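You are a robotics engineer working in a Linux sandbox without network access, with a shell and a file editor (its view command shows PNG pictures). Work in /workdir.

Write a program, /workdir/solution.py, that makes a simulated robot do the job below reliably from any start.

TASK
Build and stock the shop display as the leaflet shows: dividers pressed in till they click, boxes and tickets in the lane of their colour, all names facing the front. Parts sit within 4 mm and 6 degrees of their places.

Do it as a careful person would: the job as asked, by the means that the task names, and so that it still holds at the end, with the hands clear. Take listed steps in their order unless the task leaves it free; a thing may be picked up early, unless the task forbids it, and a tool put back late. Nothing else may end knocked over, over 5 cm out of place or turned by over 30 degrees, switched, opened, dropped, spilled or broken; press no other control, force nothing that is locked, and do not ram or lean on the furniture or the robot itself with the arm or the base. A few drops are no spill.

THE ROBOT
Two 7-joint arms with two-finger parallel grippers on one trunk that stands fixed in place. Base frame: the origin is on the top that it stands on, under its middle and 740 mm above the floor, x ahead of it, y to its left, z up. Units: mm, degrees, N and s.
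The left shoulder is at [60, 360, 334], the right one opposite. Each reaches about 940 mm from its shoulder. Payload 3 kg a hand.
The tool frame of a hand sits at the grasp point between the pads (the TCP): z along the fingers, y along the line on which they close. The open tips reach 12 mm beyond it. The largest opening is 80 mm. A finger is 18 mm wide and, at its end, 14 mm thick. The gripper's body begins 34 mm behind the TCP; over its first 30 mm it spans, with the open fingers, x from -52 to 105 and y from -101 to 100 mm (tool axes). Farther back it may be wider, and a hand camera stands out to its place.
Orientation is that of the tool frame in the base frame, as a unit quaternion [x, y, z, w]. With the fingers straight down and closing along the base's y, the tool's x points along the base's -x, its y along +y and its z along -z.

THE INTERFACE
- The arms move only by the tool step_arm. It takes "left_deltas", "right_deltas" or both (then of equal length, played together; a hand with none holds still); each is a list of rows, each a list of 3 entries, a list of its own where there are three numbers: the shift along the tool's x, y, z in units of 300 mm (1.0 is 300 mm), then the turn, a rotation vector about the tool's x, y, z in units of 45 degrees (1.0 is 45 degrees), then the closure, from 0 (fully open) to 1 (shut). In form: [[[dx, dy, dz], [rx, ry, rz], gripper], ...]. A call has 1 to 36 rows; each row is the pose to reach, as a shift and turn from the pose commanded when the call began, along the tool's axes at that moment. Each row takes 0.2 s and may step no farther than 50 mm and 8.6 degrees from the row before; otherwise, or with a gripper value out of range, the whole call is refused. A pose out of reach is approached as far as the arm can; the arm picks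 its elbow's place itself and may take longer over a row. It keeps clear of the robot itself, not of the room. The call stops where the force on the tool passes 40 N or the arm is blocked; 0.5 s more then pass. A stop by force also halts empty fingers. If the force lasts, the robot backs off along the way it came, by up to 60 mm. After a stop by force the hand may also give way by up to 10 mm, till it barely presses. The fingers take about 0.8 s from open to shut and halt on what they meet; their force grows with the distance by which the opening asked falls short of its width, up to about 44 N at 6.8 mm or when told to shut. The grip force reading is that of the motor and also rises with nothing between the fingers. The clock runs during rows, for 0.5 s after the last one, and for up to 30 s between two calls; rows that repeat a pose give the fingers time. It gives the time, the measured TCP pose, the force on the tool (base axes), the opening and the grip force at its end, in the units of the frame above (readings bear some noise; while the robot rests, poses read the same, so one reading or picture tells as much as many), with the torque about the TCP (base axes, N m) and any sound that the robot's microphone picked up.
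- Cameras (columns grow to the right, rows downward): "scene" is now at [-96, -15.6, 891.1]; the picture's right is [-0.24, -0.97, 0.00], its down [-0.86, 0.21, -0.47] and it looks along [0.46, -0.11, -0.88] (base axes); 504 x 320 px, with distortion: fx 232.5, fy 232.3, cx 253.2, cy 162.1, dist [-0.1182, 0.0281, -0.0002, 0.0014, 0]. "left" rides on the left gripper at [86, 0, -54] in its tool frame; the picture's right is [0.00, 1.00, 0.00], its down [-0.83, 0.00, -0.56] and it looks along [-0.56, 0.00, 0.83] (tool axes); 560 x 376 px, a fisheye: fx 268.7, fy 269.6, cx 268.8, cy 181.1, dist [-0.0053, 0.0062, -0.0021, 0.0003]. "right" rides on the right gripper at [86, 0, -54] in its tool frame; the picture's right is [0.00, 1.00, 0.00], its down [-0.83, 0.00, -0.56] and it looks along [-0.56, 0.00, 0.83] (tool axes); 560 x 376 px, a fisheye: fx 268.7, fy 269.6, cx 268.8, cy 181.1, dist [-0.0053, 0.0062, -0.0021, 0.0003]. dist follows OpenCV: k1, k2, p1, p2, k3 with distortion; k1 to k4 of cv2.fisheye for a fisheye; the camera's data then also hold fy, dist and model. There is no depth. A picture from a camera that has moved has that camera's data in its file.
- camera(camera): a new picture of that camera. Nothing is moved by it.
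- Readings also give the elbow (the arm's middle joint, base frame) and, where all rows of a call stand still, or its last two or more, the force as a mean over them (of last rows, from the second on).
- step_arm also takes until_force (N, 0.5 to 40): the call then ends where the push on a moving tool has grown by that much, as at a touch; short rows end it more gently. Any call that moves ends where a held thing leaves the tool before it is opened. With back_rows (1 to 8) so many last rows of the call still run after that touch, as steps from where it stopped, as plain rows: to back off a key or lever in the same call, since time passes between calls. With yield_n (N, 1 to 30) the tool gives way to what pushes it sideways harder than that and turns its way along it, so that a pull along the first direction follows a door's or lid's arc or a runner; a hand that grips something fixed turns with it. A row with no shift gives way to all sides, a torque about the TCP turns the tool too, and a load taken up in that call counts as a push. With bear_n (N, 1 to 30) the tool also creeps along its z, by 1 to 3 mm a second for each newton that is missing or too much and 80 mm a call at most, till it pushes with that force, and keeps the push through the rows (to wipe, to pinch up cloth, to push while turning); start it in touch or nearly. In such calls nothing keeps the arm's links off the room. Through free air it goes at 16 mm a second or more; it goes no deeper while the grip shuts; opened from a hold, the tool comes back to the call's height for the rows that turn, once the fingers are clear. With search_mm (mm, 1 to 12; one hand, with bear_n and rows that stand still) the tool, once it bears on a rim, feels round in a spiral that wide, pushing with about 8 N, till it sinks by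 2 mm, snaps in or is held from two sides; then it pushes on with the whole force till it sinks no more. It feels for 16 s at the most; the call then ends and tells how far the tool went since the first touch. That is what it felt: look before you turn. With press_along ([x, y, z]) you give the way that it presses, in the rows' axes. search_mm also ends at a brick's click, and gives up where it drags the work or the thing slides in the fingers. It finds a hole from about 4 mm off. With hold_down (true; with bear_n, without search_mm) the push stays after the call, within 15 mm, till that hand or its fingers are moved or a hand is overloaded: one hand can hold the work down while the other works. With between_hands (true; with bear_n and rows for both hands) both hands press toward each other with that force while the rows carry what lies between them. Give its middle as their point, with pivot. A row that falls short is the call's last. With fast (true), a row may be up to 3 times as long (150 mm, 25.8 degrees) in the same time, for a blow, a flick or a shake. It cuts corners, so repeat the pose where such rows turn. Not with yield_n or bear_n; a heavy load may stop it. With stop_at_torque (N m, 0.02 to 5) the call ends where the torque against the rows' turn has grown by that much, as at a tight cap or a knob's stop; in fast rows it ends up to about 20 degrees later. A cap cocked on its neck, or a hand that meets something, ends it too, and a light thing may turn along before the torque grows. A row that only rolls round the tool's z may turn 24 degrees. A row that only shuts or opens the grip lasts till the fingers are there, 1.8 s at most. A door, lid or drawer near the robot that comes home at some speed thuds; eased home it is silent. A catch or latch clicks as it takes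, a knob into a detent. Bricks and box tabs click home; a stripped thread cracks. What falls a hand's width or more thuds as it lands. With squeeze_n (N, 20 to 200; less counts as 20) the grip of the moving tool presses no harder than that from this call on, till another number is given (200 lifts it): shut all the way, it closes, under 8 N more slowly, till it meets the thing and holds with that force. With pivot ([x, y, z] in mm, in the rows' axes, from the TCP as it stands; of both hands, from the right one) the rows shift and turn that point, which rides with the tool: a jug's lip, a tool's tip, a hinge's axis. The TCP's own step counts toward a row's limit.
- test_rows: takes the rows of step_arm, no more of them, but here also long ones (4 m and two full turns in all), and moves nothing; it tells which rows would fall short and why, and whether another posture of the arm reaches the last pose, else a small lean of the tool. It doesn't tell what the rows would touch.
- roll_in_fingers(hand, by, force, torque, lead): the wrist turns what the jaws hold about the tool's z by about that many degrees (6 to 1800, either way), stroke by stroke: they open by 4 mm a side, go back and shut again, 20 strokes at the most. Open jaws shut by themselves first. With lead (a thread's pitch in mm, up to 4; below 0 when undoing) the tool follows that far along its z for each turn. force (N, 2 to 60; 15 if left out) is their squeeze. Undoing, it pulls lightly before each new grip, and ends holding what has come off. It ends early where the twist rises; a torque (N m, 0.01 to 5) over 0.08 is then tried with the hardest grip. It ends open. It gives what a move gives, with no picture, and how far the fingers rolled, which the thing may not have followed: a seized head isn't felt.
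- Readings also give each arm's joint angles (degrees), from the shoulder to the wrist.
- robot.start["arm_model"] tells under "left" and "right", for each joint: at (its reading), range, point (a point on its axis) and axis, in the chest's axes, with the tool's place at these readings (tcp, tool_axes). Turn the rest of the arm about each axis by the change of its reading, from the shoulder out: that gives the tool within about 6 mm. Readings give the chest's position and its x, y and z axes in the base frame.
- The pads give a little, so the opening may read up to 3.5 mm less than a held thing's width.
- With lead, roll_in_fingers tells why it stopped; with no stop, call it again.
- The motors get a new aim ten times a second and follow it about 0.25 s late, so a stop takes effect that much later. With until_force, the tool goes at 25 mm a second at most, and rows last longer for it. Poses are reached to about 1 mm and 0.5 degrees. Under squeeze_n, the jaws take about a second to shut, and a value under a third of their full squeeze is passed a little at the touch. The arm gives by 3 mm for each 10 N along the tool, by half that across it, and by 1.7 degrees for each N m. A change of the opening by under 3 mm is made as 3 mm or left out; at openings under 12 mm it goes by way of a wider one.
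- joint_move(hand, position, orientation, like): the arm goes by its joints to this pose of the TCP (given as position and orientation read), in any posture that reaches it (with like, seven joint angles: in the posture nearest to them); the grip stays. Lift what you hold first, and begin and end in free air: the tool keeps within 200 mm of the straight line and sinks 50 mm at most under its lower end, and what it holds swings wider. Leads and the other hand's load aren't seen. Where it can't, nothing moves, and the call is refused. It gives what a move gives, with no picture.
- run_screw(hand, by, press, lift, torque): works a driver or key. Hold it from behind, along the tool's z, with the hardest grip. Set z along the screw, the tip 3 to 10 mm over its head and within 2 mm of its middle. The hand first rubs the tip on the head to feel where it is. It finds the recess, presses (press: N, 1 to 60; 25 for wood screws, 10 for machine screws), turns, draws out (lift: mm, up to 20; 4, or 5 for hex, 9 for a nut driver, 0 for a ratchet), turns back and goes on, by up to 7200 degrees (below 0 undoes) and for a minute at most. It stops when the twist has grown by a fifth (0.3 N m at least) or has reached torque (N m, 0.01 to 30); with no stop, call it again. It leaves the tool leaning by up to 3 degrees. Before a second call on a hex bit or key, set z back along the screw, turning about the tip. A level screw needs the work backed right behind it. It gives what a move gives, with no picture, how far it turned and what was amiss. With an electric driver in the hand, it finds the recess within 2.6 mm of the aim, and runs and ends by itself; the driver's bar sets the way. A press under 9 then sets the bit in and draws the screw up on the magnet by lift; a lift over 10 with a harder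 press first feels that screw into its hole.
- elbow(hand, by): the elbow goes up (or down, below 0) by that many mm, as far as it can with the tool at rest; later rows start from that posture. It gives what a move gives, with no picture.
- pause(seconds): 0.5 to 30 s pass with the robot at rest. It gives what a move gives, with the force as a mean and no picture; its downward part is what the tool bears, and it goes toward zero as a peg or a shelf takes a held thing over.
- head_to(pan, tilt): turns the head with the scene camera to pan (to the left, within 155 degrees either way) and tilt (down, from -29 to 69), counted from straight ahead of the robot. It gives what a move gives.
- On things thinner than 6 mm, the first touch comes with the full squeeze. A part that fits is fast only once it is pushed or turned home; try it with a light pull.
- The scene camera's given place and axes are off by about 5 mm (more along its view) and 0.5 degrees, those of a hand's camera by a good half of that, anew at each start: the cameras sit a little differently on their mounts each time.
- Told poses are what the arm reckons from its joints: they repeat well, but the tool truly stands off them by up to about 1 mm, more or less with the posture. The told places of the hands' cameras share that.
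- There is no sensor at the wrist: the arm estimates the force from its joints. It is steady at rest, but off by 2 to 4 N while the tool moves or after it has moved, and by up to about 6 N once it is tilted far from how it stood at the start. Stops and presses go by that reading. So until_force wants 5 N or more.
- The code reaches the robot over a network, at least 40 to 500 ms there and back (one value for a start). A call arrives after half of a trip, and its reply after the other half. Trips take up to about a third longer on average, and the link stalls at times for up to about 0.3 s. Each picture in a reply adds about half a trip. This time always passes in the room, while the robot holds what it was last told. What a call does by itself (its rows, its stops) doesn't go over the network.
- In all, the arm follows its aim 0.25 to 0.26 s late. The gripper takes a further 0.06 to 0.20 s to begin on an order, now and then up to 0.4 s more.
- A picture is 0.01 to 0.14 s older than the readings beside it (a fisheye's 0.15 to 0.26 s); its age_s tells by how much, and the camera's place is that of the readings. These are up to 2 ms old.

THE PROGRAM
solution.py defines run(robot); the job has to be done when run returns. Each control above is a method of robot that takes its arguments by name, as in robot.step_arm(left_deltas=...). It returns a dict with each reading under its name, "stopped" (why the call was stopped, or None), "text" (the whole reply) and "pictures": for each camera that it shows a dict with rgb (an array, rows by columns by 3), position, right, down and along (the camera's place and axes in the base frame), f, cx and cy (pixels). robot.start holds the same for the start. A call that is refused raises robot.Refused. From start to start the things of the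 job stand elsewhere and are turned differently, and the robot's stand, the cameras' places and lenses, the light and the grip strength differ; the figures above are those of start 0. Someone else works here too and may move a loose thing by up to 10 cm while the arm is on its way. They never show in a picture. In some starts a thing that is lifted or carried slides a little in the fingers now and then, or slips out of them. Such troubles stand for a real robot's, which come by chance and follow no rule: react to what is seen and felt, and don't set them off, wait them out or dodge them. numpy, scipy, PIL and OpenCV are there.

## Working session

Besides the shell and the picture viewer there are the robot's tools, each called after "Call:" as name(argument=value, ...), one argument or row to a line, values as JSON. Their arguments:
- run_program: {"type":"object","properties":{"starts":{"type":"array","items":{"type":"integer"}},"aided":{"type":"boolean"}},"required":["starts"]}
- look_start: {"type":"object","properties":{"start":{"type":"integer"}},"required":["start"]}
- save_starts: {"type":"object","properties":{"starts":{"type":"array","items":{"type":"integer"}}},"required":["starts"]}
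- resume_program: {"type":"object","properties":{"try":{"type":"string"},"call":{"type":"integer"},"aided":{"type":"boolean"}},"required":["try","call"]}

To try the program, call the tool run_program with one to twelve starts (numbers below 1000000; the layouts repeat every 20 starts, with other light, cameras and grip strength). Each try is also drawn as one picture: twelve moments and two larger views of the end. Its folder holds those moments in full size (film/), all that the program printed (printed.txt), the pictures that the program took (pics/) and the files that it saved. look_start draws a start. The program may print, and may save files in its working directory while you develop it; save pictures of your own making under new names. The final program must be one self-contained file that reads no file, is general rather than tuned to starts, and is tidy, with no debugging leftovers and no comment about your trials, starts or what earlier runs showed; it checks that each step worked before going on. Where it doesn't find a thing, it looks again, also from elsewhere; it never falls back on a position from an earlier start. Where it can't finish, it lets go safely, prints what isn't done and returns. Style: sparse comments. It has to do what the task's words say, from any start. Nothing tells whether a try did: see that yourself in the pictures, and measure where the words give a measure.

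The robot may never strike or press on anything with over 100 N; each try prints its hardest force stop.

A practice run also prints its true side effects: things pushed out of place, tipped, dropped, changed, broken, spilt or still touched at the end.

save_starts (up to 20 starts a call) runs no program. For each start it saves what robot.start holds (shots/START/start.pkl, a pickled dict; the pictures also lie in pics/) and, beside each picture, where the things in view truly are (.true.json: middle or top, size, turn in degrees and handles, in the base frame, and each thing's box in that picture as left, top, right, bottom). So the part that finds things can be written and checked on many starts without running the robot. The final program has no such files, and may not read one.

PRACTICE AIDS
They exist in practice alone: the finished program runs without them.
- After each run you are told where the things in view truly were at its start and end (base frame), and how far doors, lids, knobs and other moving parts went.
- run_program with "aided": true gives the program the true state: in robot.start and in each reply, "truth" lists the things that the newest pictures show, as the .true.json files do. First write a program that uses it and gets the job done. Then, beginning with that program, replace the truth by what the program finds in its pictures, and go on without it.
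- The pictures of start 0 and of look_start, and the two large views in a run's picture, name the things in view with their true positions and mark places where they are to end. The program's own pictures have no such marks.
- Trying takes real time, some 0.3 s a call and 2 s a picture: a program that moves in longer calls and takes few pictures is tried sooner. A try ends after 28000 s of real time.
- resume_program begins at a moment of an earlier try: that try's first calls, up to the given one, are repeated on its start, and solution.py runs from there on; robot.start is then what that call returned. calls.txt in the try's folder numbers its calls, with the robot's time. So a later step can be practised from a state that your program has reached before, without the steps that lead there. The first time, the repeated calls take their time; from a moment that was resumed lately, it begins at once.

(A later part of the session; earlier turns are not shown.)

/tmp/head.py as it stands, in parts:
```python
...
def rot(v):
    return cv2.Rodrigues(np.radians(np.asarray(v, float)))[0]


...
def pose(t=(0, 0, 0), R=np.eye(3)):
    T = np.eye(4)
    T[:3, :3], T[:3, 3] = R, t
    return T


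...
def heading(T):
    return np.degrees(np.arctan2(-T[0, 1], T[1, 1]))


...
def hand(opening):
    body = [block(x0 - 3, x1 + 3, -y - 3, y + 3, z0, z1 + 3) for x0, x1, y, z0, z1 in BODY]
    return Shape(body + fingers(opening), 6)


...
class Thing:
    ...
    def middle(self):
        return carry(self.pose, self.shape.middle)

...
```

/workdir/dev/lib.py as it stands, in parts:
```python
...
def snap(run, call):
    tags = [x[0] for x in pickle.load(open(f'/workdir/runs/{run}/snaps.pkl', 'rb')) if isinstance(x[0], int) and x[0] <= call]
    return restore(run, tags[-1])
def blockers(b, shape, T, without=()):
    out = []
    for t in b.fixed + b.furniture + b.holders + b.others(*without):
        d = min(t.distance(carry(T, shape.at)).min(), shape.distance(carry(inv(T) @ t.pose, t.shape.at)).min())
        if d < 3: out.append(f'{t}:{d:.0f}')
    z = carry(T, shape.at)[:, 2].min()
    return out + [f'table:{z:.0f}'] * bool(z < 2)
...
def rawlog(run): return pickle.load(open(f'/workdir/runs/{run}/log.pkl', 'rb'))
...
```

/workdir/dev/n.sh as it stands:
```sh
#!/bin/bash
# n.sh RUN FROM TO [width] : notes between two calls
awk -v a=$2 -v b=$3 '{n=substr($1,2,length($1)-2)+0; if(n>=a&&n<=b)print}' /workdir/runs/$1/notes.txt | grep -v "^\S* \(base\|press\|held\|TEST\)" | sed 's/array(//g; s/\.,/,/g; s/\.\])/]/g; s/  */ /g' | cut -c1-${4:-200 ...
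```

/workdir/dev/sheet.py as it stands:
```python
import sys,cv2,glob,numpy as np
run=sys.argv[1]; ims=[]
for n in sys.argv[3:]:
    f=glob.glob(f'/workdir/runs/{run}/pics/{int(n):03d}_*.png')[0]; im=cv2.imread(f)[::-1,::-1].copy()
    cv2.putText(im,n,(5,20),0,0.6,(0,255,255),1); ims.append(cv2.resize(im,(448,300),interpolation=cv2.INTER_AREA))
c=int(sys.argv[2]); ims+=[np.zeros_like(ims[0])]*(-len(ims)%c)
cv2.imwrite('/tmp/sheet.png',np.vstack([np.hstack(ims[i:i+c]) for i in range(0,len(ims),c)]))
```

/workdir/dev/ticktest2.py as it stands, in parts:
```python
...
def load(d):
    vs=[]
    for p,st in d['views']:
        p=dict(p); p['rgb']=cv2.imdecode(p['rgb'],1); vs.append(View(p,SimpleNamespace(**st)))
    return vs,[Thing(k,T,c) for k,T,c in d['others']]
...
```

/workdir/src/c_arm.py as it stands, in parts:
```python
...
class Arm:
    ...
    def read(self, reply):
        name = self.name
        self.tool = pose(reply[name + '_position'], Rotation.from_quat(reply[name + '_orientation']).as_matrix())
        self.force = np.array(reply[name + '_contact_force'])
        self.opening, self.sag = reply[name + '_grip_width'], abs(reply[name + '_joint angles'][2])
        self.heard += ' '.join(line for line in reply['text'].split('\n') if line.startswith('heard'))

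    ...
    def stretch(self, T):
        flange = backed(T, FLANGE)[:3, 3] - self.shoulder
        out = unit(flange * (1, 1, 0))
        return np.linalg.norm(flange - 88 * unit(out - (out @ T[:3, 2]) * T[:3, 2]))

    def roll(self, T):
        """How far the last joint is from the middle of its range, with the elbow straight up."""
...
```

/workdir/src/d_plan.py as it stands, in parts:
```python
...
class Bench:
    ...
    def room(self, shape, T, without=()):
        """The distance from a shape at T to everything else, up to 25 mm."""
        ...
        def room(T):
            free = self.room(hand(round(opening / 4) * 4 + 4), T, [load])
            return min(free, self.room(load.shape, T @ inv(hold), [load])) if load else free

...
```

```bash
cd /workdir && dev/n.sh 050_start267 137 231 260; sed -n 150,200p runs/050_start267/calls.txt | cut -c1-200
```

```text
[137] confirm divider [0.38 0.01 0.09] [-0.02 0.01 -0.22] 0.88 101 <err [-0.5 -0.1 0.4] yaw 0 tilt 0>
[137] STEP ('rail', 'rail', (-42, 0, 9)) 1
[142] plan [('panel', 'right', [0.0, -10.0, 145.0], 4, [415.0, -511.0, 8.0])] 35
[145] pick panel right [ 0. -10. 145.] -0.0 [-3. -3. 89.] moved [-0.91 1.11 0. ] [-0.03 -0.1 -0.09] 0.96 162 <err [-0.6 -0.4 -1.2] yaw -1 tilt 4>
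[148] grasp panel right 4 4.1 [-0.3 -2.2 -0.7] <err [-0.6 -0.4 -1.2] yaw -1 tilt 4>
[150] slide caught 0 [ 415.1 -479.9 154.6]
[155] STEP ('rail', 'rail', (-42, 0, 9)) 2
[159] plan [('rail', 'right', [0.0, 0.0, 33.0], 4, [376.0, -381.0, 9.0])] 4
[161] STOP stopped in row 14 (right hand): the force on the tool passed its limit at 40 N (the readings are from after the stop); the commanded pose is now the measured one
[161] TROUBLE stopped in row 14 (right hand): the force on the tool passed its limit at 40 N (the readings are from after the stop)
[175] stock [('panel', [ 410, -511, 85], -1, 0.73, 0.44), ('rail', [ 339, -411, 27], 0, 0.78, 0.46)]
[175] STEP ('rail', 'rail', (-42, 0, 9)) 3
[182] plan [('rail', 'right', [0.0, 0.0, 33.0], 4, [376.0, -381.0, 9.0])] 8
[184] STOP stopped in row 17 (right hand): the force on the tool passed its limit at 40 N (the readings are from after the stop); the commanded pose is now the measured one
[184] TROUBLE stopped in row 17 (right hand): the force on the tool passed its limit at 40 N (the readings are from after the stop)
[195] stock [('panel', [ 410, -511, 85], -1, 0.73, 0.44), ('rail', [ 339, -411, 27], 0, 0.78, 0.46)]
[195] STEP ('rail', 'rail', (-42, 0, 9)) 4
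[199] plan [('rail', 'right', [0.0, 0.0, 33.0], 4, [376.0, -381.0, 9.0])] 4
[202] pick rail right [ 0. 0. 33.] -0.0 [-24. 23. 87.] moved [ 0.3 -0.15 0.17] [-0. -0.12 -0.06] 0.77 323 <err [-0.9 -1.1 1. ] yaw -0 tilt 0>
[202] pockets 0.3314728086981329 0
[205] grasp rail right 4 3.3 [-1.5 -1.1 -0.5] <err [ 0.1 -1.1 1. ] yaw -0 tilt 1>
[209] hold rail ([-0.9, 1.4, -1.3], [3.0, -0.0, -0.0], 0.79, 96) ([-0.9, 1.4, -1.3], [3.0, -0.0, -0.0], 0.79, 96)
[211] lower rail True 2.9 [-2.1 -0.9 -1.3] 
[213] STEP ('rail', 'rail', (-42, 0, 9)) 5
[215] plan [('rail', 'right', [0.0, -9.0, 36.0], 4, [261.0, -140.0, 18.0])] 1
[218] pick rail right [ 0. -9. 36.5] 0.0 [-12. 12. 89.] moved [ 1.29 -0.59 -0.22] [-0.02 -0.49 -0.31] 0.75 200 <err [-0.5 -0.3 -0.2] yaw -1 tilt 0>
[218] pockets 0.8445497802246968 1
[221] grasp rail right 4 3.3 [-0.8 -0.6 0.6] <err [ 0.5 -0.3 -0.2] yaw 0 tilt 1>
[225] hold rail ([-1.1, 0.1, -0.3], [1.0, 0.0, -0.0], 0.68, 66) ([-1.1, 0.1, -0.3], [1.0, 0.0, -0.0], 0.68, 66)
[227] lower rail True 18.7 [-1.9 -0.9 -2.1] 
[228] lower rail True 2.7 [-4.1 -2.1 -0.9] 
[231] confirm rail [ 0.33 -2.82 -0.1 ] [ 0. -0.61 -0.21] 0.86 190 <err [-0.4 -2.6 0.4] yaw -1 tilt 0>
[231] STEP ('box', 'purple', (-23, -54.0, 21)) 1
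150 303.2 s step_arm
151 304.3 s step_arm
152 307.1 s step_arm
153 308.2 s step_arm
154 309.9 s step_arm
155 311.8 s step_arm
156 313.7 s test_rows
157 314.1 s test_rows
158 314.3 s test_rows
159 314.7 s test_rows
160 314.9 s test_rows
161 318.5 s step_arm
162 319.4 s step_arm
163 321.1 s step_arm
164 321.3 s test_rows
165 325.0 s step_arm
166 329.2 s joint_move
167 329.4 s test_rows
168 332.9 s step_arm
169 333.1 s camera
170 333.5 s test_rows
171 338.4 s step_arm
172 338.6 s camera
173 338.9 s test_rows
174 343.9 s step_arm
175 344.0 s camera
176 346.1 s test_rows
177 349.4 s step_arm
178 351.7 s joint_move
179 351.9 s test_rows
180 352.3 s test_rows
181 352.5 s test_rows
182 352.8 s test_rows
183 353.0 s test_rows
184 356.9 s step_arm
185 357.8 s step_arm
186 359.6 s step_arm
187 359.8 s test_rows
188 366.5 s step_arm
189 366.7 s camera
190 367.0 s test_rows
191 371.9 s step_arm
192 372.1 s camera
193 372.4 s test_rows
194 377.3 s step_arm
195 377.5 s camera
196 379.6 s test_rows
197 380.0 s test_rows
198 380.2 s test_rows
199 380.5 s test_rows
200 380.8 s test_rows
```

```bash
cd /workdir && dev/n.sh 050_start247 460 630 330
```

```text
[460] pocket teal left (0, 1, -1) <err [ 1.8 -1.8 -0.3] yaw 0 tilt 0>
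[460] STEP ('ticket', 'purple', (-45.7, -54.0, 13)) 1
[473] plan [('purple ticket', 'right', [-5.0, 0.0, 44.0], 40, [203.0, 199.0, 9.0])] 22
[476] pick purple ticket right [-5.17 0. 43.88] -0.0 [ 0. -8. 0.] moved [0.87 1.86 0.1 ] [-0. 0.01 0.08] 0.93 62 <err [ 0.9 0.7 -0.1] yaw 0 tilt 0>
[479] grasp purple ticket right 40 39.2 [-0.8 -0.2 1.2] <err [ 0.9 -0.3 -0.1] yaw 0 tilt 0>
[484] hold purple ticket ([0.2, 0.6, -0.4], [0.0, 1.0, -0.0], 0.94, 56) ([0.2, 0.6, -0.4], [0.0, 1.0, -0.0], 0.94, 56)
[486] lower ticket True -0.1 [-0.7 0.2 2.1] 
[488] STEP ('ticket', 'purple', (-45.7, -54.0, 13)) 2
[501] plan [('purple ticket', 'left', [-7.0, 0.0, 42.0], 40, [258.0, -193.0, 29.0])] 23
[504] pick purple ticket left [-7.5 0. 42.39] 0.0 [ 0. 30. 0.] moved [ 0.48 -0.67 -0.02] [ 0. -0.03 0.15] 0.9 44 <err [ 0.5 -0.8 -0. ] yaw 0 tilt 0>
[507] grasp purple ticket left 40 39.2 [-2.6 4.3 2.9] <err [ 0.5 0.2 -0. ] yaw 0 tilt 0>
[516] STOP stopped in row 20 (left hand): the held thing left the tool; the commanded pose is now the measured one
[516] TROUBLE stopped in row 20 (left hand): the held thing left the tool
[527] stock [('purple ticket', [241, 11, 10], 60, 0.98, 0.74)]
[527] STEP ('ticket', 'purple', (-45.7, -54.0, 13)) 3
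[537] front purple ticket 0.7356633736928125 0.757077048998806 0.9791053970843651 [ 0.15 0.03 -0.19] <err [ 0.4 -0.5 -0.5] yaw 0 tilt 90>
[543] REFUSED joint_move it found no way there; nothing moved
[557] plan [('purple ticket', 'right', [-12.0, 0.0, 19.0], 38, [390.0, 43.0, 254.0]), ('purple ticket', 'left', [0.0, 0.0, 34.0], 40, [203.0, 119.0, 9.0])] 46
[560] pick purple ticket right [-12.5 0. 19. ] 0.0 [ 0. 0. -30.] moved [0.29 1.46 0.21] [-0.04 -0.08 0.03] 0.95 106 <err [ 0.7 0.9 -0.3] yaw 0 tilt 90>
[563] grasp purple ticket right 38 37.0 [-0.3 0.4 1.8] <err [ 0.7 -0.1 -0.3] yaw 0 tilt 90>
[566] STOP stopped in row 17 (right hand): the held thing left the tool; the commanded pose is now the measured one
[566] TROUBLE stopped in row 17 (right hand): the held thing left the tool
[580] stock []
[580] STEP ('ticket', 'purple', (-45.7, -54.0, 13)) 4
[583] pocket purple left None <err [ 1.9 -54.8 -0.3] yaw 0 tilt 0>
[593] stock [('purple ticket', [294, -48, 28], 90, 0.67, 0.36)]
[605] front purple ticket 0.364897829505932 0.3553876203293066 0.689658028918924 [ 0.89 -0.87 0.58] <err [-0.9 -2.3 -1.5] yaw -89 tilt 90>
[605] TROUBLE no hand can get at it
[617] stock [('purple ticket', [293, -48, 27], 91, 0.67, 0.36)]
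[617] STEP ('ticket', 'purple', (-45.7, -54.0, 13)) 5
[617] TROUBLE no hand can get at it
[629] stock [('purple ticket', [293, -48, 27], 91, 0.67, 0.36)]
[629] STEP ('ticket', 'purple', (-45.7, -54.0, 13)) 6
[629] TROUBLE no hand can get at it
```

```bash
cd /workdir && cat > /tmp/a1.py <<'P'
import sys; sys.path.insert(0,'/workdir/dev')
from lib import *
L=rawlog('050_start267')
for i in (154,155,161,162,163,178,184,185,202):
    n,k,r=L[i]
    if 'right_position' in r: print(i,n,np.round(r['right_position']),np.round(r['right_orientation'],2),r['right_contact_force'],r['right_joint angles'],r['right_elbow'],r['right_grip_width'])
for i in (159,160,161,184):
    print(i, L[i][2]['text'][:500])
job=snap('050_start267',159)
for t in job.bench.things+job.bench.holders: print(str(t),t.middle.round(),round(heading(t.pose)))
P
python /tmp/a1.py; python dev/sheet.py 2>&1 | head -3; ls runs/050_start267/pics | head -80 | tr '\n' ' '
```

```text
154 step_arm [ 404. -522.  154.] [-0.7   0.71 -0.03  0.03] [-0.9, -1.5, -1.0] [-13.6, -9.6, -12.7, 162.3, -0.8, 23.1, -114.8] [82.2, -384.0, 658.9] 14.1
155 step_arm [ 400. -521.  208.] [-0.7   0.71 -0.02  0.02] [-0.7, -0.4, -1.0] [-15.0, -19.6, -11.9, 161.0, -3.7, 34.8, -112.7] [26.9, -369.0, 659.0] 14.1
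161 step_arm [ 360. -415.  123.] [-0.68  0.69 -0.19 -0.18] [-1.6, -1.5, -0.9] [-33.5, -13.3, 33.5, 169.6, -50.4, 31.0, -43.9] [81.1, -319.0, 656.9] 24.1
162 step_arm [ 360. -415.  123.] [-0.68  0.69 -0.19 -0.18] [-1.6, -1.4, -0.9] [-33.4, -13.3, 33.5, 169.6, -50.3, 31.0, -44.1] [80.0, -318.9, 657.1] 24.1
163 step_arm [ 366. -415.  174.] [-0.68  0.69 -0.19 -0.18] [-2.0, -1.9, -1.0] [-23.4, -24.7, 26.8, 170.6, -34.0, 37.2, -59.7] [15.0, -300.1, 652.0] 24.1
178 joint_move [ 489. -328.  320.] [-0.7   0.71 -0.    0.  ] [-0.2, -0.8, -0.1] [5.2, -19.6, -0.9, 141.4, -0.5, 57.9, -84.9] [31.9, -364.0, 659.0] 24.1
184 step_arm [ 360. -414.  124.] [-0.68  0.69 -0.19 -0.18] [-2.1, -0.2, -0.6] [-18.5, -11.9, 16.9, 169.3, -55.4, 32.8, -41.1] [79.0, -340.8, 660.0] 24.1
185 step_arm [ 360. -414.  124.] [-0.68  0.69 -0.19 -0.18] [-2.1, -0.4, -0.8] [-18.5, -11.8, 16.8, 169.3, -55.2, 32.9, -41.3] [79.9, -341.0, 659.0] 24.1
159 every row is in reach
160 every row is in reach
161 time: 318.5
left_position: [-244.3, 664.1, 320.0]
left_orientation: [-0.706, 0.708, 0.0, 0.001]
left_contact_force: [0.0, 0.3, 0.7]
left_moment: [-0.1, 0.16, -0.01]
left_grip_width: 79.9
left_grasp_force: 0.1
left_joint angles: [-130.0, -19.6, -4.8, 141.3, -1.7, 58.2, -43.7]
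left_elbow: [73.0, 333.9, 658.8]
right_position: [360.0, -414.6, 123.0]
right_orientation: [-0.677, 0.687, -0.19, -0.185]
right_contact_force: [-1.6, -1.5, -0.9]
right_moment: [-0.02, -0.22, 0.16]
right_grip_width: 24.1
righ
184 time: 356.9
left_position: [-244.5, 664.0, 320.0]
left_orientation: [-0.706, 0.708, 0.0, 0.001]
left_contact_force: [-0.8, 1.5, -1.1]
left_moment: [-0.16, 0.0, 0.16]
left_grip_width: 79.9
left_grasp_force: 0.1
left_joint angles: [-129.9, -19.6, -4.9, 141.3, -1.8, 58.2, -43.7]
left_elbow: [73.0, 333.9, 658.8]
right_position: [360.3, -414.5, 123.7]
right_orientation: [-0.679, 0.687, -0.188, -0.177]
right_contact_force: [-2.1, -0.2, -0.6]
right_moment: [-0.16, -0.34, 0.21]
right_grip_width: 24.1
ri
teal box [388.  30.  45.] -10
teal box [288. 201.  44.] 5
orange box [394. 216.  45.] -42
orange box [288. 116.  45.] 71
purple box [387. 116.  45.] 14
purple box [288.  31.  45.] -7
teal ticket [203. 122.  28.] 0
orange ticket [203.  40.  28.] 0
purple ticket [203. 200.  28.] 0
panel [ 410. -511.   85.] -1
divider [ 302. -221.   51.] 0
divider [ 303. -167.   51.] 0
divider [304. -59.  52.] 0
divider [ 303. -113.   51.] 0
rail [ 339. -411.   27.] 0
ticket holder [203. 122.  15.] 0
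ticket holder [203.  40.  15.] 0
ticket holder [203. 200.  15.] 0
panel holder [ 416. -412.   16.] 0
divider holder [ 233. -493.   16.] 0
divider holder [ 232. -437.   16.] 0
divider holder [ 232. -324.   16.] 0
divider holder [ 233. -381.   16.] 0
Traceback (most recent call last):
  File "/workdir/dev/sheet.py", line 2, in <module>
    run=sys.argv[1]; ims=[]
000_left.json 000_left.png 000_right.json 000_right.png 000_scene.json 000_scene.png 006_scene.json 006_scene.png 011_left.json 011_left.png 015_left.json 015_left.png 019_left.json 019_left.png 022_left.json 022_left.png 026_left.json 026_left.png 031_left.json 031_left.png 035_left.json 035_left.png 046_right.json 046_right.png 050_right.json 050_right.png 054_right.json 054_right.png 061_right.json 061_right.png 065_right.json 065_right.png 069_right.json 069_right.png 076_right.json 076_right.png 082_right.json 082_right.png 090_right.json 090_right.png 096_right.json 096_right.png 105_right.json 105_right.png 113_right.json 113_right.png 119_right.json 119_right.png 128_right.json 128_right.png 136_right.json 136_right.png 142_right.json 142_right.png 151_right.json 151_right.png 158_right.json 158_right.png 164_right.json 164_right.png 173_right.json 173_right.png 200_right.json 200_right.png 203_right.json 203_right.png 206_right.json 206_right.png 221_right.json 221_right.png 225_right.json 225_right.png 228_right.json 228_right.png 235_right.json 235_right.png 243_right.json 243_right.png 252_right.json 252_right.png 
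```

```bash
cd /workdir && cat src/a_geometry.py
```

```text
"""Builds and stocks the shop display: dividers, rail, boxes, back panel, tickets."""
from collections import Counter
from contextlib import suppress
from dataclasses import dataclass, replace
from functools import lru_cache
from itertools import islice, pairwise, product

import cv2
import numpy as np
from scipy.ndimage import binary_fill_holes, gaussian_filter1d
from scipy.spatial.transform import Rotation

X, Y, Z = np.eye(3)
DOWN = np.diag([-1.0, 1.0, -1.0])


class Trouble(Exception):
    """A step did not work; the caller looks again and retries."""


class Blocked(Trouble):
    """The arm cannot get there."""


class Misfit(Trouble):
    """A part does not fit where the base is thought to be."""


# ---------------------------------------------------------------- geometry

def rot(v):
    return cv2.Rodrigues(np.radians(np.asarray(v, float)))[0]


def rotvec(R):
    return Rotation.from_matrix(R[:3, :3]).as_rotvec(degrees=True)


def pose(t=(0, 0, 0), R=np.eye(3)):
    T = np.eye(4)
    T[:3, :3], T[:3, 3] = R, t
    return T


def inv(T):
    return pose(-T[:3, :3].T @ T[:3, 3], T[:3, :3].T)


def carry(T, points):
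    return np.asarray(points, float) @ T[:3, :3].T + T[:3, 3]


def shifted(T, d):
    return pose(T[:3, 3] + d, T[:3, :3])


def at_height(T, z):
    return shifted(T, Z * (z - T[2, 3]))


def backed(T, distance):
    return shifted(T, -distance * T[:3, 2])


def raised(tool, distance):
    """The tool, drawn up along the plane of its pads."""
    return shifted(tool, distance * unit(Z - tool[2, 1] * tool[:3, 1]))


def twist(v, about=np.zeros(3)):
    """Shift by v[:3] and turn by v[3:] about a point."""
    R = rot(v[3:])
    return pose(about + v[:3] - R @ about, R)


def unit(v):
    return v / (np.linalg.norm(v, axis=-1, keepdims=True) + 1e-9)


def cross(a, b):
    return np.array([a[1] * b[2] - a[2] * b[1], a[2] * b[0] - a[0] * b[2], a[0] * b[1] - a[1] * b[0]])


def angle(a, b):
    return np.degrees(np.arccos(np.clip(unit(a) @ unit(b), -1, 1)))


def heading(T):
    return np.degrees(np.arctan2(-T[0, 1], T[1, 1]))


def skew(T, frame):
    """How far T is from standing square to the frame, whichever way round."""
    return (heading(T) - heading(frame) + 90) % 180 - 90


def grid(*axes):
    return np.stack(np.meshgrid(*axes, indexing='ij'), -1).reshape(-1, len(axes))


class Prism:
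    """A convex, anticlockwise (x, z) outline drawn out along y."""

    def __init__(self, outline, y0, y1):
        y0, y1 = sorted((y0, y1))
        p = np.array(outline, float)
        n = len(p)
        self.corners = np.array([(x, y, z) for y in (y0, y1) for x, z in p])
        side = np.roll(p, -1, 0) - p
        self.normals = np.r_[unit(np.c_[side[:, 1], np.zeros(n), -side[:, 0]]), [-Y, Y]]
        self.offsets = np.r_[(self.normals[:n] * self.corners[:n]).sum(1), -y0, y1]
        self.edges = [e for i in range(n) for e in (
            (i, (i + 1) % n, i, n), (n + i, n + (i + 1) % n, i, n + 1), (i, n + i, i, (i - 1) % n))]


def block(x0, x1, y0, y1, z0, z1):
    (x0, x1), (z0, z1) = sorted((x0, x1)), sorted((z0, z1))
    return Prism([(x0, z0), (x1, z0), (x1, z1), (x0, z1)], y0, y1)


def drum(radius, y0, y1, middle=(0, 0)):
    turns = np.arange(16) * np.pi / 8
    return Prism(radius * np.c_[np.cos(turns), np.sin(turns)] + middle, y0, y1)


class Shape:
    """A union of prisms, with sample points on its edges."""

    def __init__(self, prisms, step=None):
        self.prisms = prisms
        corners = np.concatenate([p.corners for p in prisms])
        self.lo, self.hi = corners.min(0), corners.max(0)
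        self.middle, self.radius = (self.lo + self.hi) / 2, np.linalg.norm(self.hi - self.lo) / 2
        self.corners = grid(*zip(self.lo, self.hi))
        if step:
            self.sample_edges(step)

    def distance(self, points):
        return np.min([(points @ p.normals.T - p.offsets).max(-1) for p in self.prisms], 0)

    def sample_edges(self, step):
        rows = []
        for p in self.prisms:
            for a, b, f, g in p.edges:
                a, b = p.corners[a], p.corners[b]
                n = max(2, int(np.linalg.norm(b - a) / step))
                rows += [(a + (b - a) * (k + 0.5) / n, unit(b - a), p.normals[f], p.normals[g])
                         for k in range(n)]
        at, along, f, g = np.array(rows).transpose(1, 0, 2)
        t = (np.arange(24) + 0.5) * np.pi / 12
        ring = np.cos(t)[:, None, None] * f + np.sin(t)[:, None, None] * np.cross(along, f)
        buried = (self.distance(at + 0.2 * ring) < 0).sum(0)
        keep = (buried != 12) & (buried < 24)
        self.at, self.along, self.faces = at[keep], along[keep], np.stack([f, g])[:, keep]
        self.convex = buried[keep] < 12

    def hides(self, eye, points):
        d = points - eye
        near = 1 - 0.4 / np.linalg.norm(d, axis=1)
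        hidden = np.zeros(len(points), bool)
        if not (np.linalg.norm(np.cross(unit(d), self.middle - eye), axis=1) < self.radius).any():
            return hidden
        for p in self.prisms:
            rate = d @ p.normals.T + 1e-9
            t = (p.offsets - 0.05 - p.normals @ eye) / rate
            enter = np.where(rate < 0, t, -np.inf).max(1)
            leave = np.where(rate > 0, t, np.inf).min(1)
            hidden |= (enter < leave) & (enter < near) & (leave > 0)
        return hidden


# The kit. A part's x runs to its back, y to the left, z up from its foot.
LANES = {'teal': 54.0, 'orange': 0.0, 'purple': -54.0}
SLOTS = (81.0, 27.0, -27.0, -81.0)
KIT = {('panel', 'panel'): 1, **{('box', c): 2 for c in LANES}, **{('ticket', c): 1 for c in LANES},
       ('divider', 'divider'): 4, ('rail', 'rail'): 1}
BOARD = 9.0


def notched(height):
    cuts = [-91] + [y + s * 2.5 for y in sorted(SLOTS) for s in (-1, 1)] + [91]
    return [block(-2, 2, -91, 91, 14.3, height)] + [
        block(-2, 2, a, b, 0, 14.3) for a, b in zip(cuts[::2], cuts[1::2])]


def lane(y):
    return [block(-39.2, -6.2, y - 23.6, y + 23.6, 9, 21), block(-6.2, 39.2, y - 24.5, y + 24.5, 9, 44.4),
            block(-6.2, 1.6, y - 21.6, y + 21.6, 44.4, 50)]


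BASE = Shape(
    [block(-62, 62, -96, 96, 0, 9)] + [b for y in LANES.values() for b in lane(y)]
    + [block(-39.2, 39.2, s * 84.6, s * 91, 9, 21) for s in (1, -1)]
    + [block(s * 53, s * 58, y - 2.8, y + 2.8, 9, 17) for s in (1, -1) for y in SLOTS], 4)
LABEL = block(-133, -113, -82, 82, -1, 0)
DIVIDER = Shape(
    [Prism([(-39.5, 0), (39.5, 0), (39.5, 60), (34.6, 66), (-35.8, 41.8), (-39.5, 35.5)], -2, 2),
     block(-44.5, -39.5, -2, 2, 0, 14), block(39.5, 44.5, -2, 2, 0, 14),
     block(-52, -44.5, -2, 2, 0, 25.2), block(44.5, 52, -2, 2, 0, 38.5)], 2)
RAIL = Shape(notched(34) + [b for y in LANES.values() for b in (
    block(-9, -6, y - 23.5, y + 23.5, 0, 14), block(-6, -2, y - 23.5, y + 23.5, 0, 3))], 2.5)
FRAMED_RAIL = Shape(RAIL.prisms + [block(x, x + 3, -95, 95, 0, 4) for x in (-13, 3)]
                    + [block(-10, 3, y, y + 3, 0, 4) for y in (-95, 92)], 2.5)
PANEL = Shape(notched(152), 3)
BOX = Shape([block(-12.75, 12.75, -22.75, 22.75, 0, 71.8)], 2)
TICKET = Shape([block(-1.5, 1.5, -20, 20, 0, 38)], 1.5)
SHAPES = {
    'base': BASE, 'divider': DIVIDER, 'rail': RAIL, 'panel': PANEL, 'box': BOX, 'ticket': TICKET,
    'divider holder': Shape([block(a * 22, a * 38, b * 3, b * 7.4, 0, 14) for a in (1, -1) for b in (1, -1)], 2),
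    'ticket holder': Shape([block(a * 2.4, a * 6.5, -18.6, 18.6, 0, 11.7) for a in (1, -1)], 1.5),
    'panel holder': Shape([block(a * 3, a * 8, b * 46, b * 64, 0, 14) for a in (1, -1) for b in (1, -1)], 2),
    # The kit's board and the shop's furniture, seen from the base.
    'board': Shape([block(-140, 140, -400, 400, -9, -1)], 10),
    'furniture': Shape([Prism([(149, -9), (400, -9), (400, 265), (349, 265)], 60, 600),
                        drum(59, -640, -50, (310, 78)), block(243, 380, -75, -5, -9, -4),
                        Prism([(248, -9), (372, -9), (328, 98), (292, 98)], -55, -25),
                        block(-400, 600, -700, -640, -9, 900)], 15),
    'column': Shape([drum(106, 0, 480)], 40),
    'unseen': Shape([block(-150, 150, 140, 440, 0, 75), block(-150, 150, -440, -140, 0, 70),
                     block(85, 130, -440, -165, 0, 155)], 20),
    'pole': Shape([block(-60, 65, -60, 60, 0, 900)], 20)}

# The hand, in the tool's frame.
BODY = [(-19, 19, 101, -64, -34), (-25, 25, 101, -100, -64), (-52, -19, 25, -82, -42), (74, 105, 16, -86, -47),
        (25, 74, 8, -98, -68), (-45, 45, 45, -220, -100)]
MOUNT = pose((86.2, 0, -54.5), np.array([[0, -0.8269, -0.5624], [1, 0, 0], [0, -0.5624, 0.8269]]))


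def fingers(opening, grow=0.0):
    return [block(-x - grow, x + grow, s * (opening / 2 + y0 - grow), s * (opening / 2 + y1 + grow),
                  z0 - grow, z1 + grow)
            for s in (1, -1) for x, y0, y1, z0, z1 in (
                (9, 0, 14, -6, 12), (10, 6, 21, -14, -6), (10.5, 8, 27, -34, -14))]


@lru_cache(None)
def hand(opening):
    body = [block(x0 - 3, x1 + 3, -y - 3, y + 3, z0, z1 + 3) for x0, x1, y, z0, z1 in BODY]
    return Shape(body + fingers(opening), 6)


def hand_turn(yaw, tilt=0.0):
    """Fingers down, turned by yaw; a positive tilt lifts the camera's side."""
    return rot(Z * yaw) @ rot(Y * tilt) @ DOWN


def fingertip(R, way):
    """From the TCP to the point of the shut fingertips that leads along that way."""
    return R @ (9 * np.clip(20 * R[:, 0] @ way, -1, 1), 0, 12)


def aimed(target, yaw, down, distance):
    """The tool pose whose camera looks at the target."""
    R = hand_turn(yaw, down - 55.8)
    return pose(np.asarray(target) - R @ (distance * MOUNT[:3, 2] + MOUNT[:3, 3]), R)
```

```bash
cd /workdir && cat > /tmp/a1.py <<'P'
import sys; sys.path.insert(0,'/workdir/dev')
from lib import *
L=rawlog('050_start267')
s=pickle.load(open('shots/0/start.pkl','rb'))
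print([j['range'] for j in s['arm_model']['right']['joints']] if 'joints' in s['arm_model']['right'] else s['arm_model']['right'])
job=snap('050_start267',159)
a=job.right
for i in (161,184):
    a.read(L[i-5 if i==161 else 178][2]); 
    prev=next(L[j][2] for j in range(i-1,0,-1) if 'right_position' in L[j][2]); a.read(prev); T0=a.tool
    rows=L[i][1]['right_deltas']
    print(L[i][2]['text'][-500:])
    for k,(d,r,g) in enumerate(rows):
        T=T0@pose(np.array(d)*300,rot(np.array(r)*45))
        print(k+1,T[:3,3].round(),T[:3,2].round(2),round(a.stretch(T)),round(a.roll(T)),round(job.bench.room(hand(24),T)),blockers(job.bench,hand(24),T))
for t in L[164][2].get('truth',[]) or L[169][2]['truth']: print(t['name'],t['centre'],t.get('yaw'),t.get('tilt'))
P
python /tmp/a1.py
```

```text
{'at': [10.52, 3.84, 5.05, 118.13, -0.4, 58.1, 15.76], 'range': [[-164.0, 164.0], [-99.0, 99.0], [-164.0, 164.0], [6.0, 174.0], [-164.0, 164.0], [-33.0, 179.0], [-209.0, 119.0]], 'point': [[60.0, -360.0, 0.0], [60.0, -360.0, 0.0], [80.8, -356.1, 315.3], [160.1, -334.0, 309.8], [515.8, -234.2, 176.6], [515.8, -234.2, 176.6], [600.4, -210.3, 69.5]], 'axis': [[0.0, 0.0, 1.0], [-0.1826, 0.9832, 0.0], [0.0658, 0.0122, 0.9978], [-0.2682, 0.9633, 0.0059], [0.8165, 0.2306, -0.5292], [-0.2718, 0.9624, 0.0], [-0.001, -0.0002, -1.0]], 'slides': [False, False, False, False, False, False, False], 'tcp': [600.3, -210.3, -30.5], 'tool_axes': [[-1.0, -0.0001, 0.001], [-0.0001, 1.0, -0.0002], [-0.001, -0.0002, -1.0]]}Traceback (most recent call last):
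  File "/tmp/a1.py", line 9, in <module>
    a.read(L[i-5 if i==161 else 178][2]);
    ~~~~~~^^^^^^^^^^^^^^^^^^^^^^^^^^^^^^
  File "/workdir/src/c_arm.py", line 24, in read
    self.tool = pose(reply[name + '_position'], Rotation.from_quat(reply[name + '_orientation']).as_matrix())
                     ~~~~~^^^^^^^^^^^^^^^^^^^^
KeyError: 'right_position'
```

```bash
cd /workdir && sed -i 's/^    a.read(L\[i-5.*$//; s/^print(\[j.*$//' /tmp/a1.py && python /tmp/a1.py
```

```text
: 0.0
right_joint angles: [-33.5, -13.3, 33.5, 169.6, -50.4, 31.0, -43.9]
right_elbow: [81.1, -319.0, 656.9]
right joints allow a turn about the tool's z of: [20.0, -170.0]
chest position: [0.0, -0.3, 334.0]
chest axes: [[1.0, 0.0, 0.0], [0.0, 1.0, 0.0], [0.0, 0.0, 1.0]]
head pan, tilt: [-33.5, 63.5]
stops so far: 1, the hardest at 40 N
stopped in row 14 (right hand): the force on the tool passed its limit at 40 N (the readings are from after the stop); the commanded pose is now the measured one
1 [ 400. -521.  208.] [ 0.07  0.   -1.  ] 286 73 25 []
2 [ 400. -521.  208.] [ 0.07  0.   -1.  ] 286 73 25 []
3 [ 393. -503.  208.] [ 0.06 -0.08 -0.99] 267 66 25 []
4 [ 387. -485.  208.] [ 0.05 -0.17 -0.98] 252 60 25 []
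5 [ 380. -468.  208.] [ 0.04 -0.26 -0.97] 239 54 25 []
6 [ 373. -450.  208.] [ 0.03 -0.34 -0.94] 230 48 25 []
7 [ 366. -432.  208.] [ 0.02 -0.42 -0.91] 224 41 25 []
8 [ 359. -414.  208.] [ 0.01 -0.5  -0.87] 223 35 25 []
9 [ 359. -414.  208.] [ 0.01 -0.5  -0.87] 223 35 25 []
10 [ 359. -414.  177.] [ 0.01 -0.5  -0.87] 216 35 17 []
11 [ 359. -414.  145.] [ 0.01 -0.5  -0.87] 214 35 5 []
12 [ 359. -414.  114.] [ 0.01 -0.5  -0.87] 217 35 3 ['panel:3']
13 [ 359. -414.   83.] [ 0.01 -0.5  -0.87] 224 35 2 ['panel:2']
14 [ 359. -414.   83.] [ 0.01 -0.5  -0.87] 224 35 2 ['panel:2']
ght_joint angles: [-18.5, -11.9, 16.9, 169.3, -55.4, 32.8, -41.1]
right_elbow: [79.0, -340.8, 660.0]
right joints allow a turn about the tool's z of: [160.0, -170.0]
chest position: [0.0, -0.3, 334.0]
chest axes: [[1.0, 0.0001, 0.0], [-0.0001, 1.0, 0.0], [0.0, 0.0, 1.0]]
head pan, tilt: [-33.5, 63.5]
stops so far: 2, the hardest at 40 N
stopped in row 17 (right hand): the force on the tool passed its limit at 40 N (the readings are from after the stop); the commanded pose is now the measured one
1 [ 489. -328.  320.] [ 0. -0. -1.] 392 40 25 []
2 [ 489. -328.  320.] [ 0. -0. -1.] 392 40 25 []
3 [ 467. -342.  320.] [ 0.01 -0.09 -1.  ] 373 39 25 []
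4 [ 446. -357.  320.] [ 0.01 -0.18 -0.98] 354 39 25 []
5 [ 424. -371.  319.] [ 0.01 -0.26 -0.97] 334 38 25 []
6 [ 402. -385.  319.] [ 0.01 -0.34 -0.94] 314 37 25 []
7 [ 381. -400.  319.] [ 0.01 -0.43 -0.91] 293 36 25 []
8 [ 359. -414.  319.] [ 0.01 -0.5  -0.86] 272 35 25 []
9 [ 359. -414.  319.] [ 0.01 -0.5  -0.86] 272 35 25 []
10 [ 359. -414.  285.] [ 0.01 -0.5  -0.86] 252 35 25 []
11 [ 360. -414.  251.] [ 0.01 -0.5  -0.86] 236 35 25 []
12 [ 360. -414.  217.] [ 0.01 -0.5  -0.86] 224 35 25 []
13 [ 360. -414.  183.] [ 0.01 -0.5  -0.86] 216 35 16 []
14 [ 360. -414.  149.] [ 0.01 -0.5  -0.86] 213 35 7 []
15 [ 360. -414.  115.] [ 0.01 -0.5  -0.86] 216 35 2 ['panel:2']
16 [ 360. -414.   81.] [ 0.01 -0.5  -0.86] 224 35 2 ['panel:2']
17 [ 360. -414.   81.] [ 0.01 -0.5  -0.86] 224 35 2 ['panel:2']
front rail [340.0, -410.0, 26.0] -90.0 0
back panel [410.0, -501.0, 85.0] -91.0 4
teal floss box [288.0, 200.0, 45.0] -84.0 0
teal floss box [388.0, 30.0, 45.0] -100.0 0
teal price ticket [203.0, 120.0, 28.0] -90.0 0
orange plaster box [288.0, 115.0, 45.0] -20.0 0
orange plaster box [394.0, 216.0, 45.0] -131.0 0
orange price ticket [203.0, 40.0, 28.0] -90.0 0
purple cotton bud box [288.0, 30.0, 45.0] -98.0 0
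purple cotton bud box [388.0, 115.0, 45.0] -76.0 0
purple price ticket [203.0, 200.0, 28.0] -90.0 0
lane divider [303.0, -59.0, 51.0] -91.0 0
lane divider [303.0, -113.0, 51.0] -91.0 0
lane divider [303.0, -167.0, 51.0] -91.0 0
lane divider [303.0, -221.0, 51.0] -91.0 0
display base [303.0, -140.0, 34.0] -90.0 0
```

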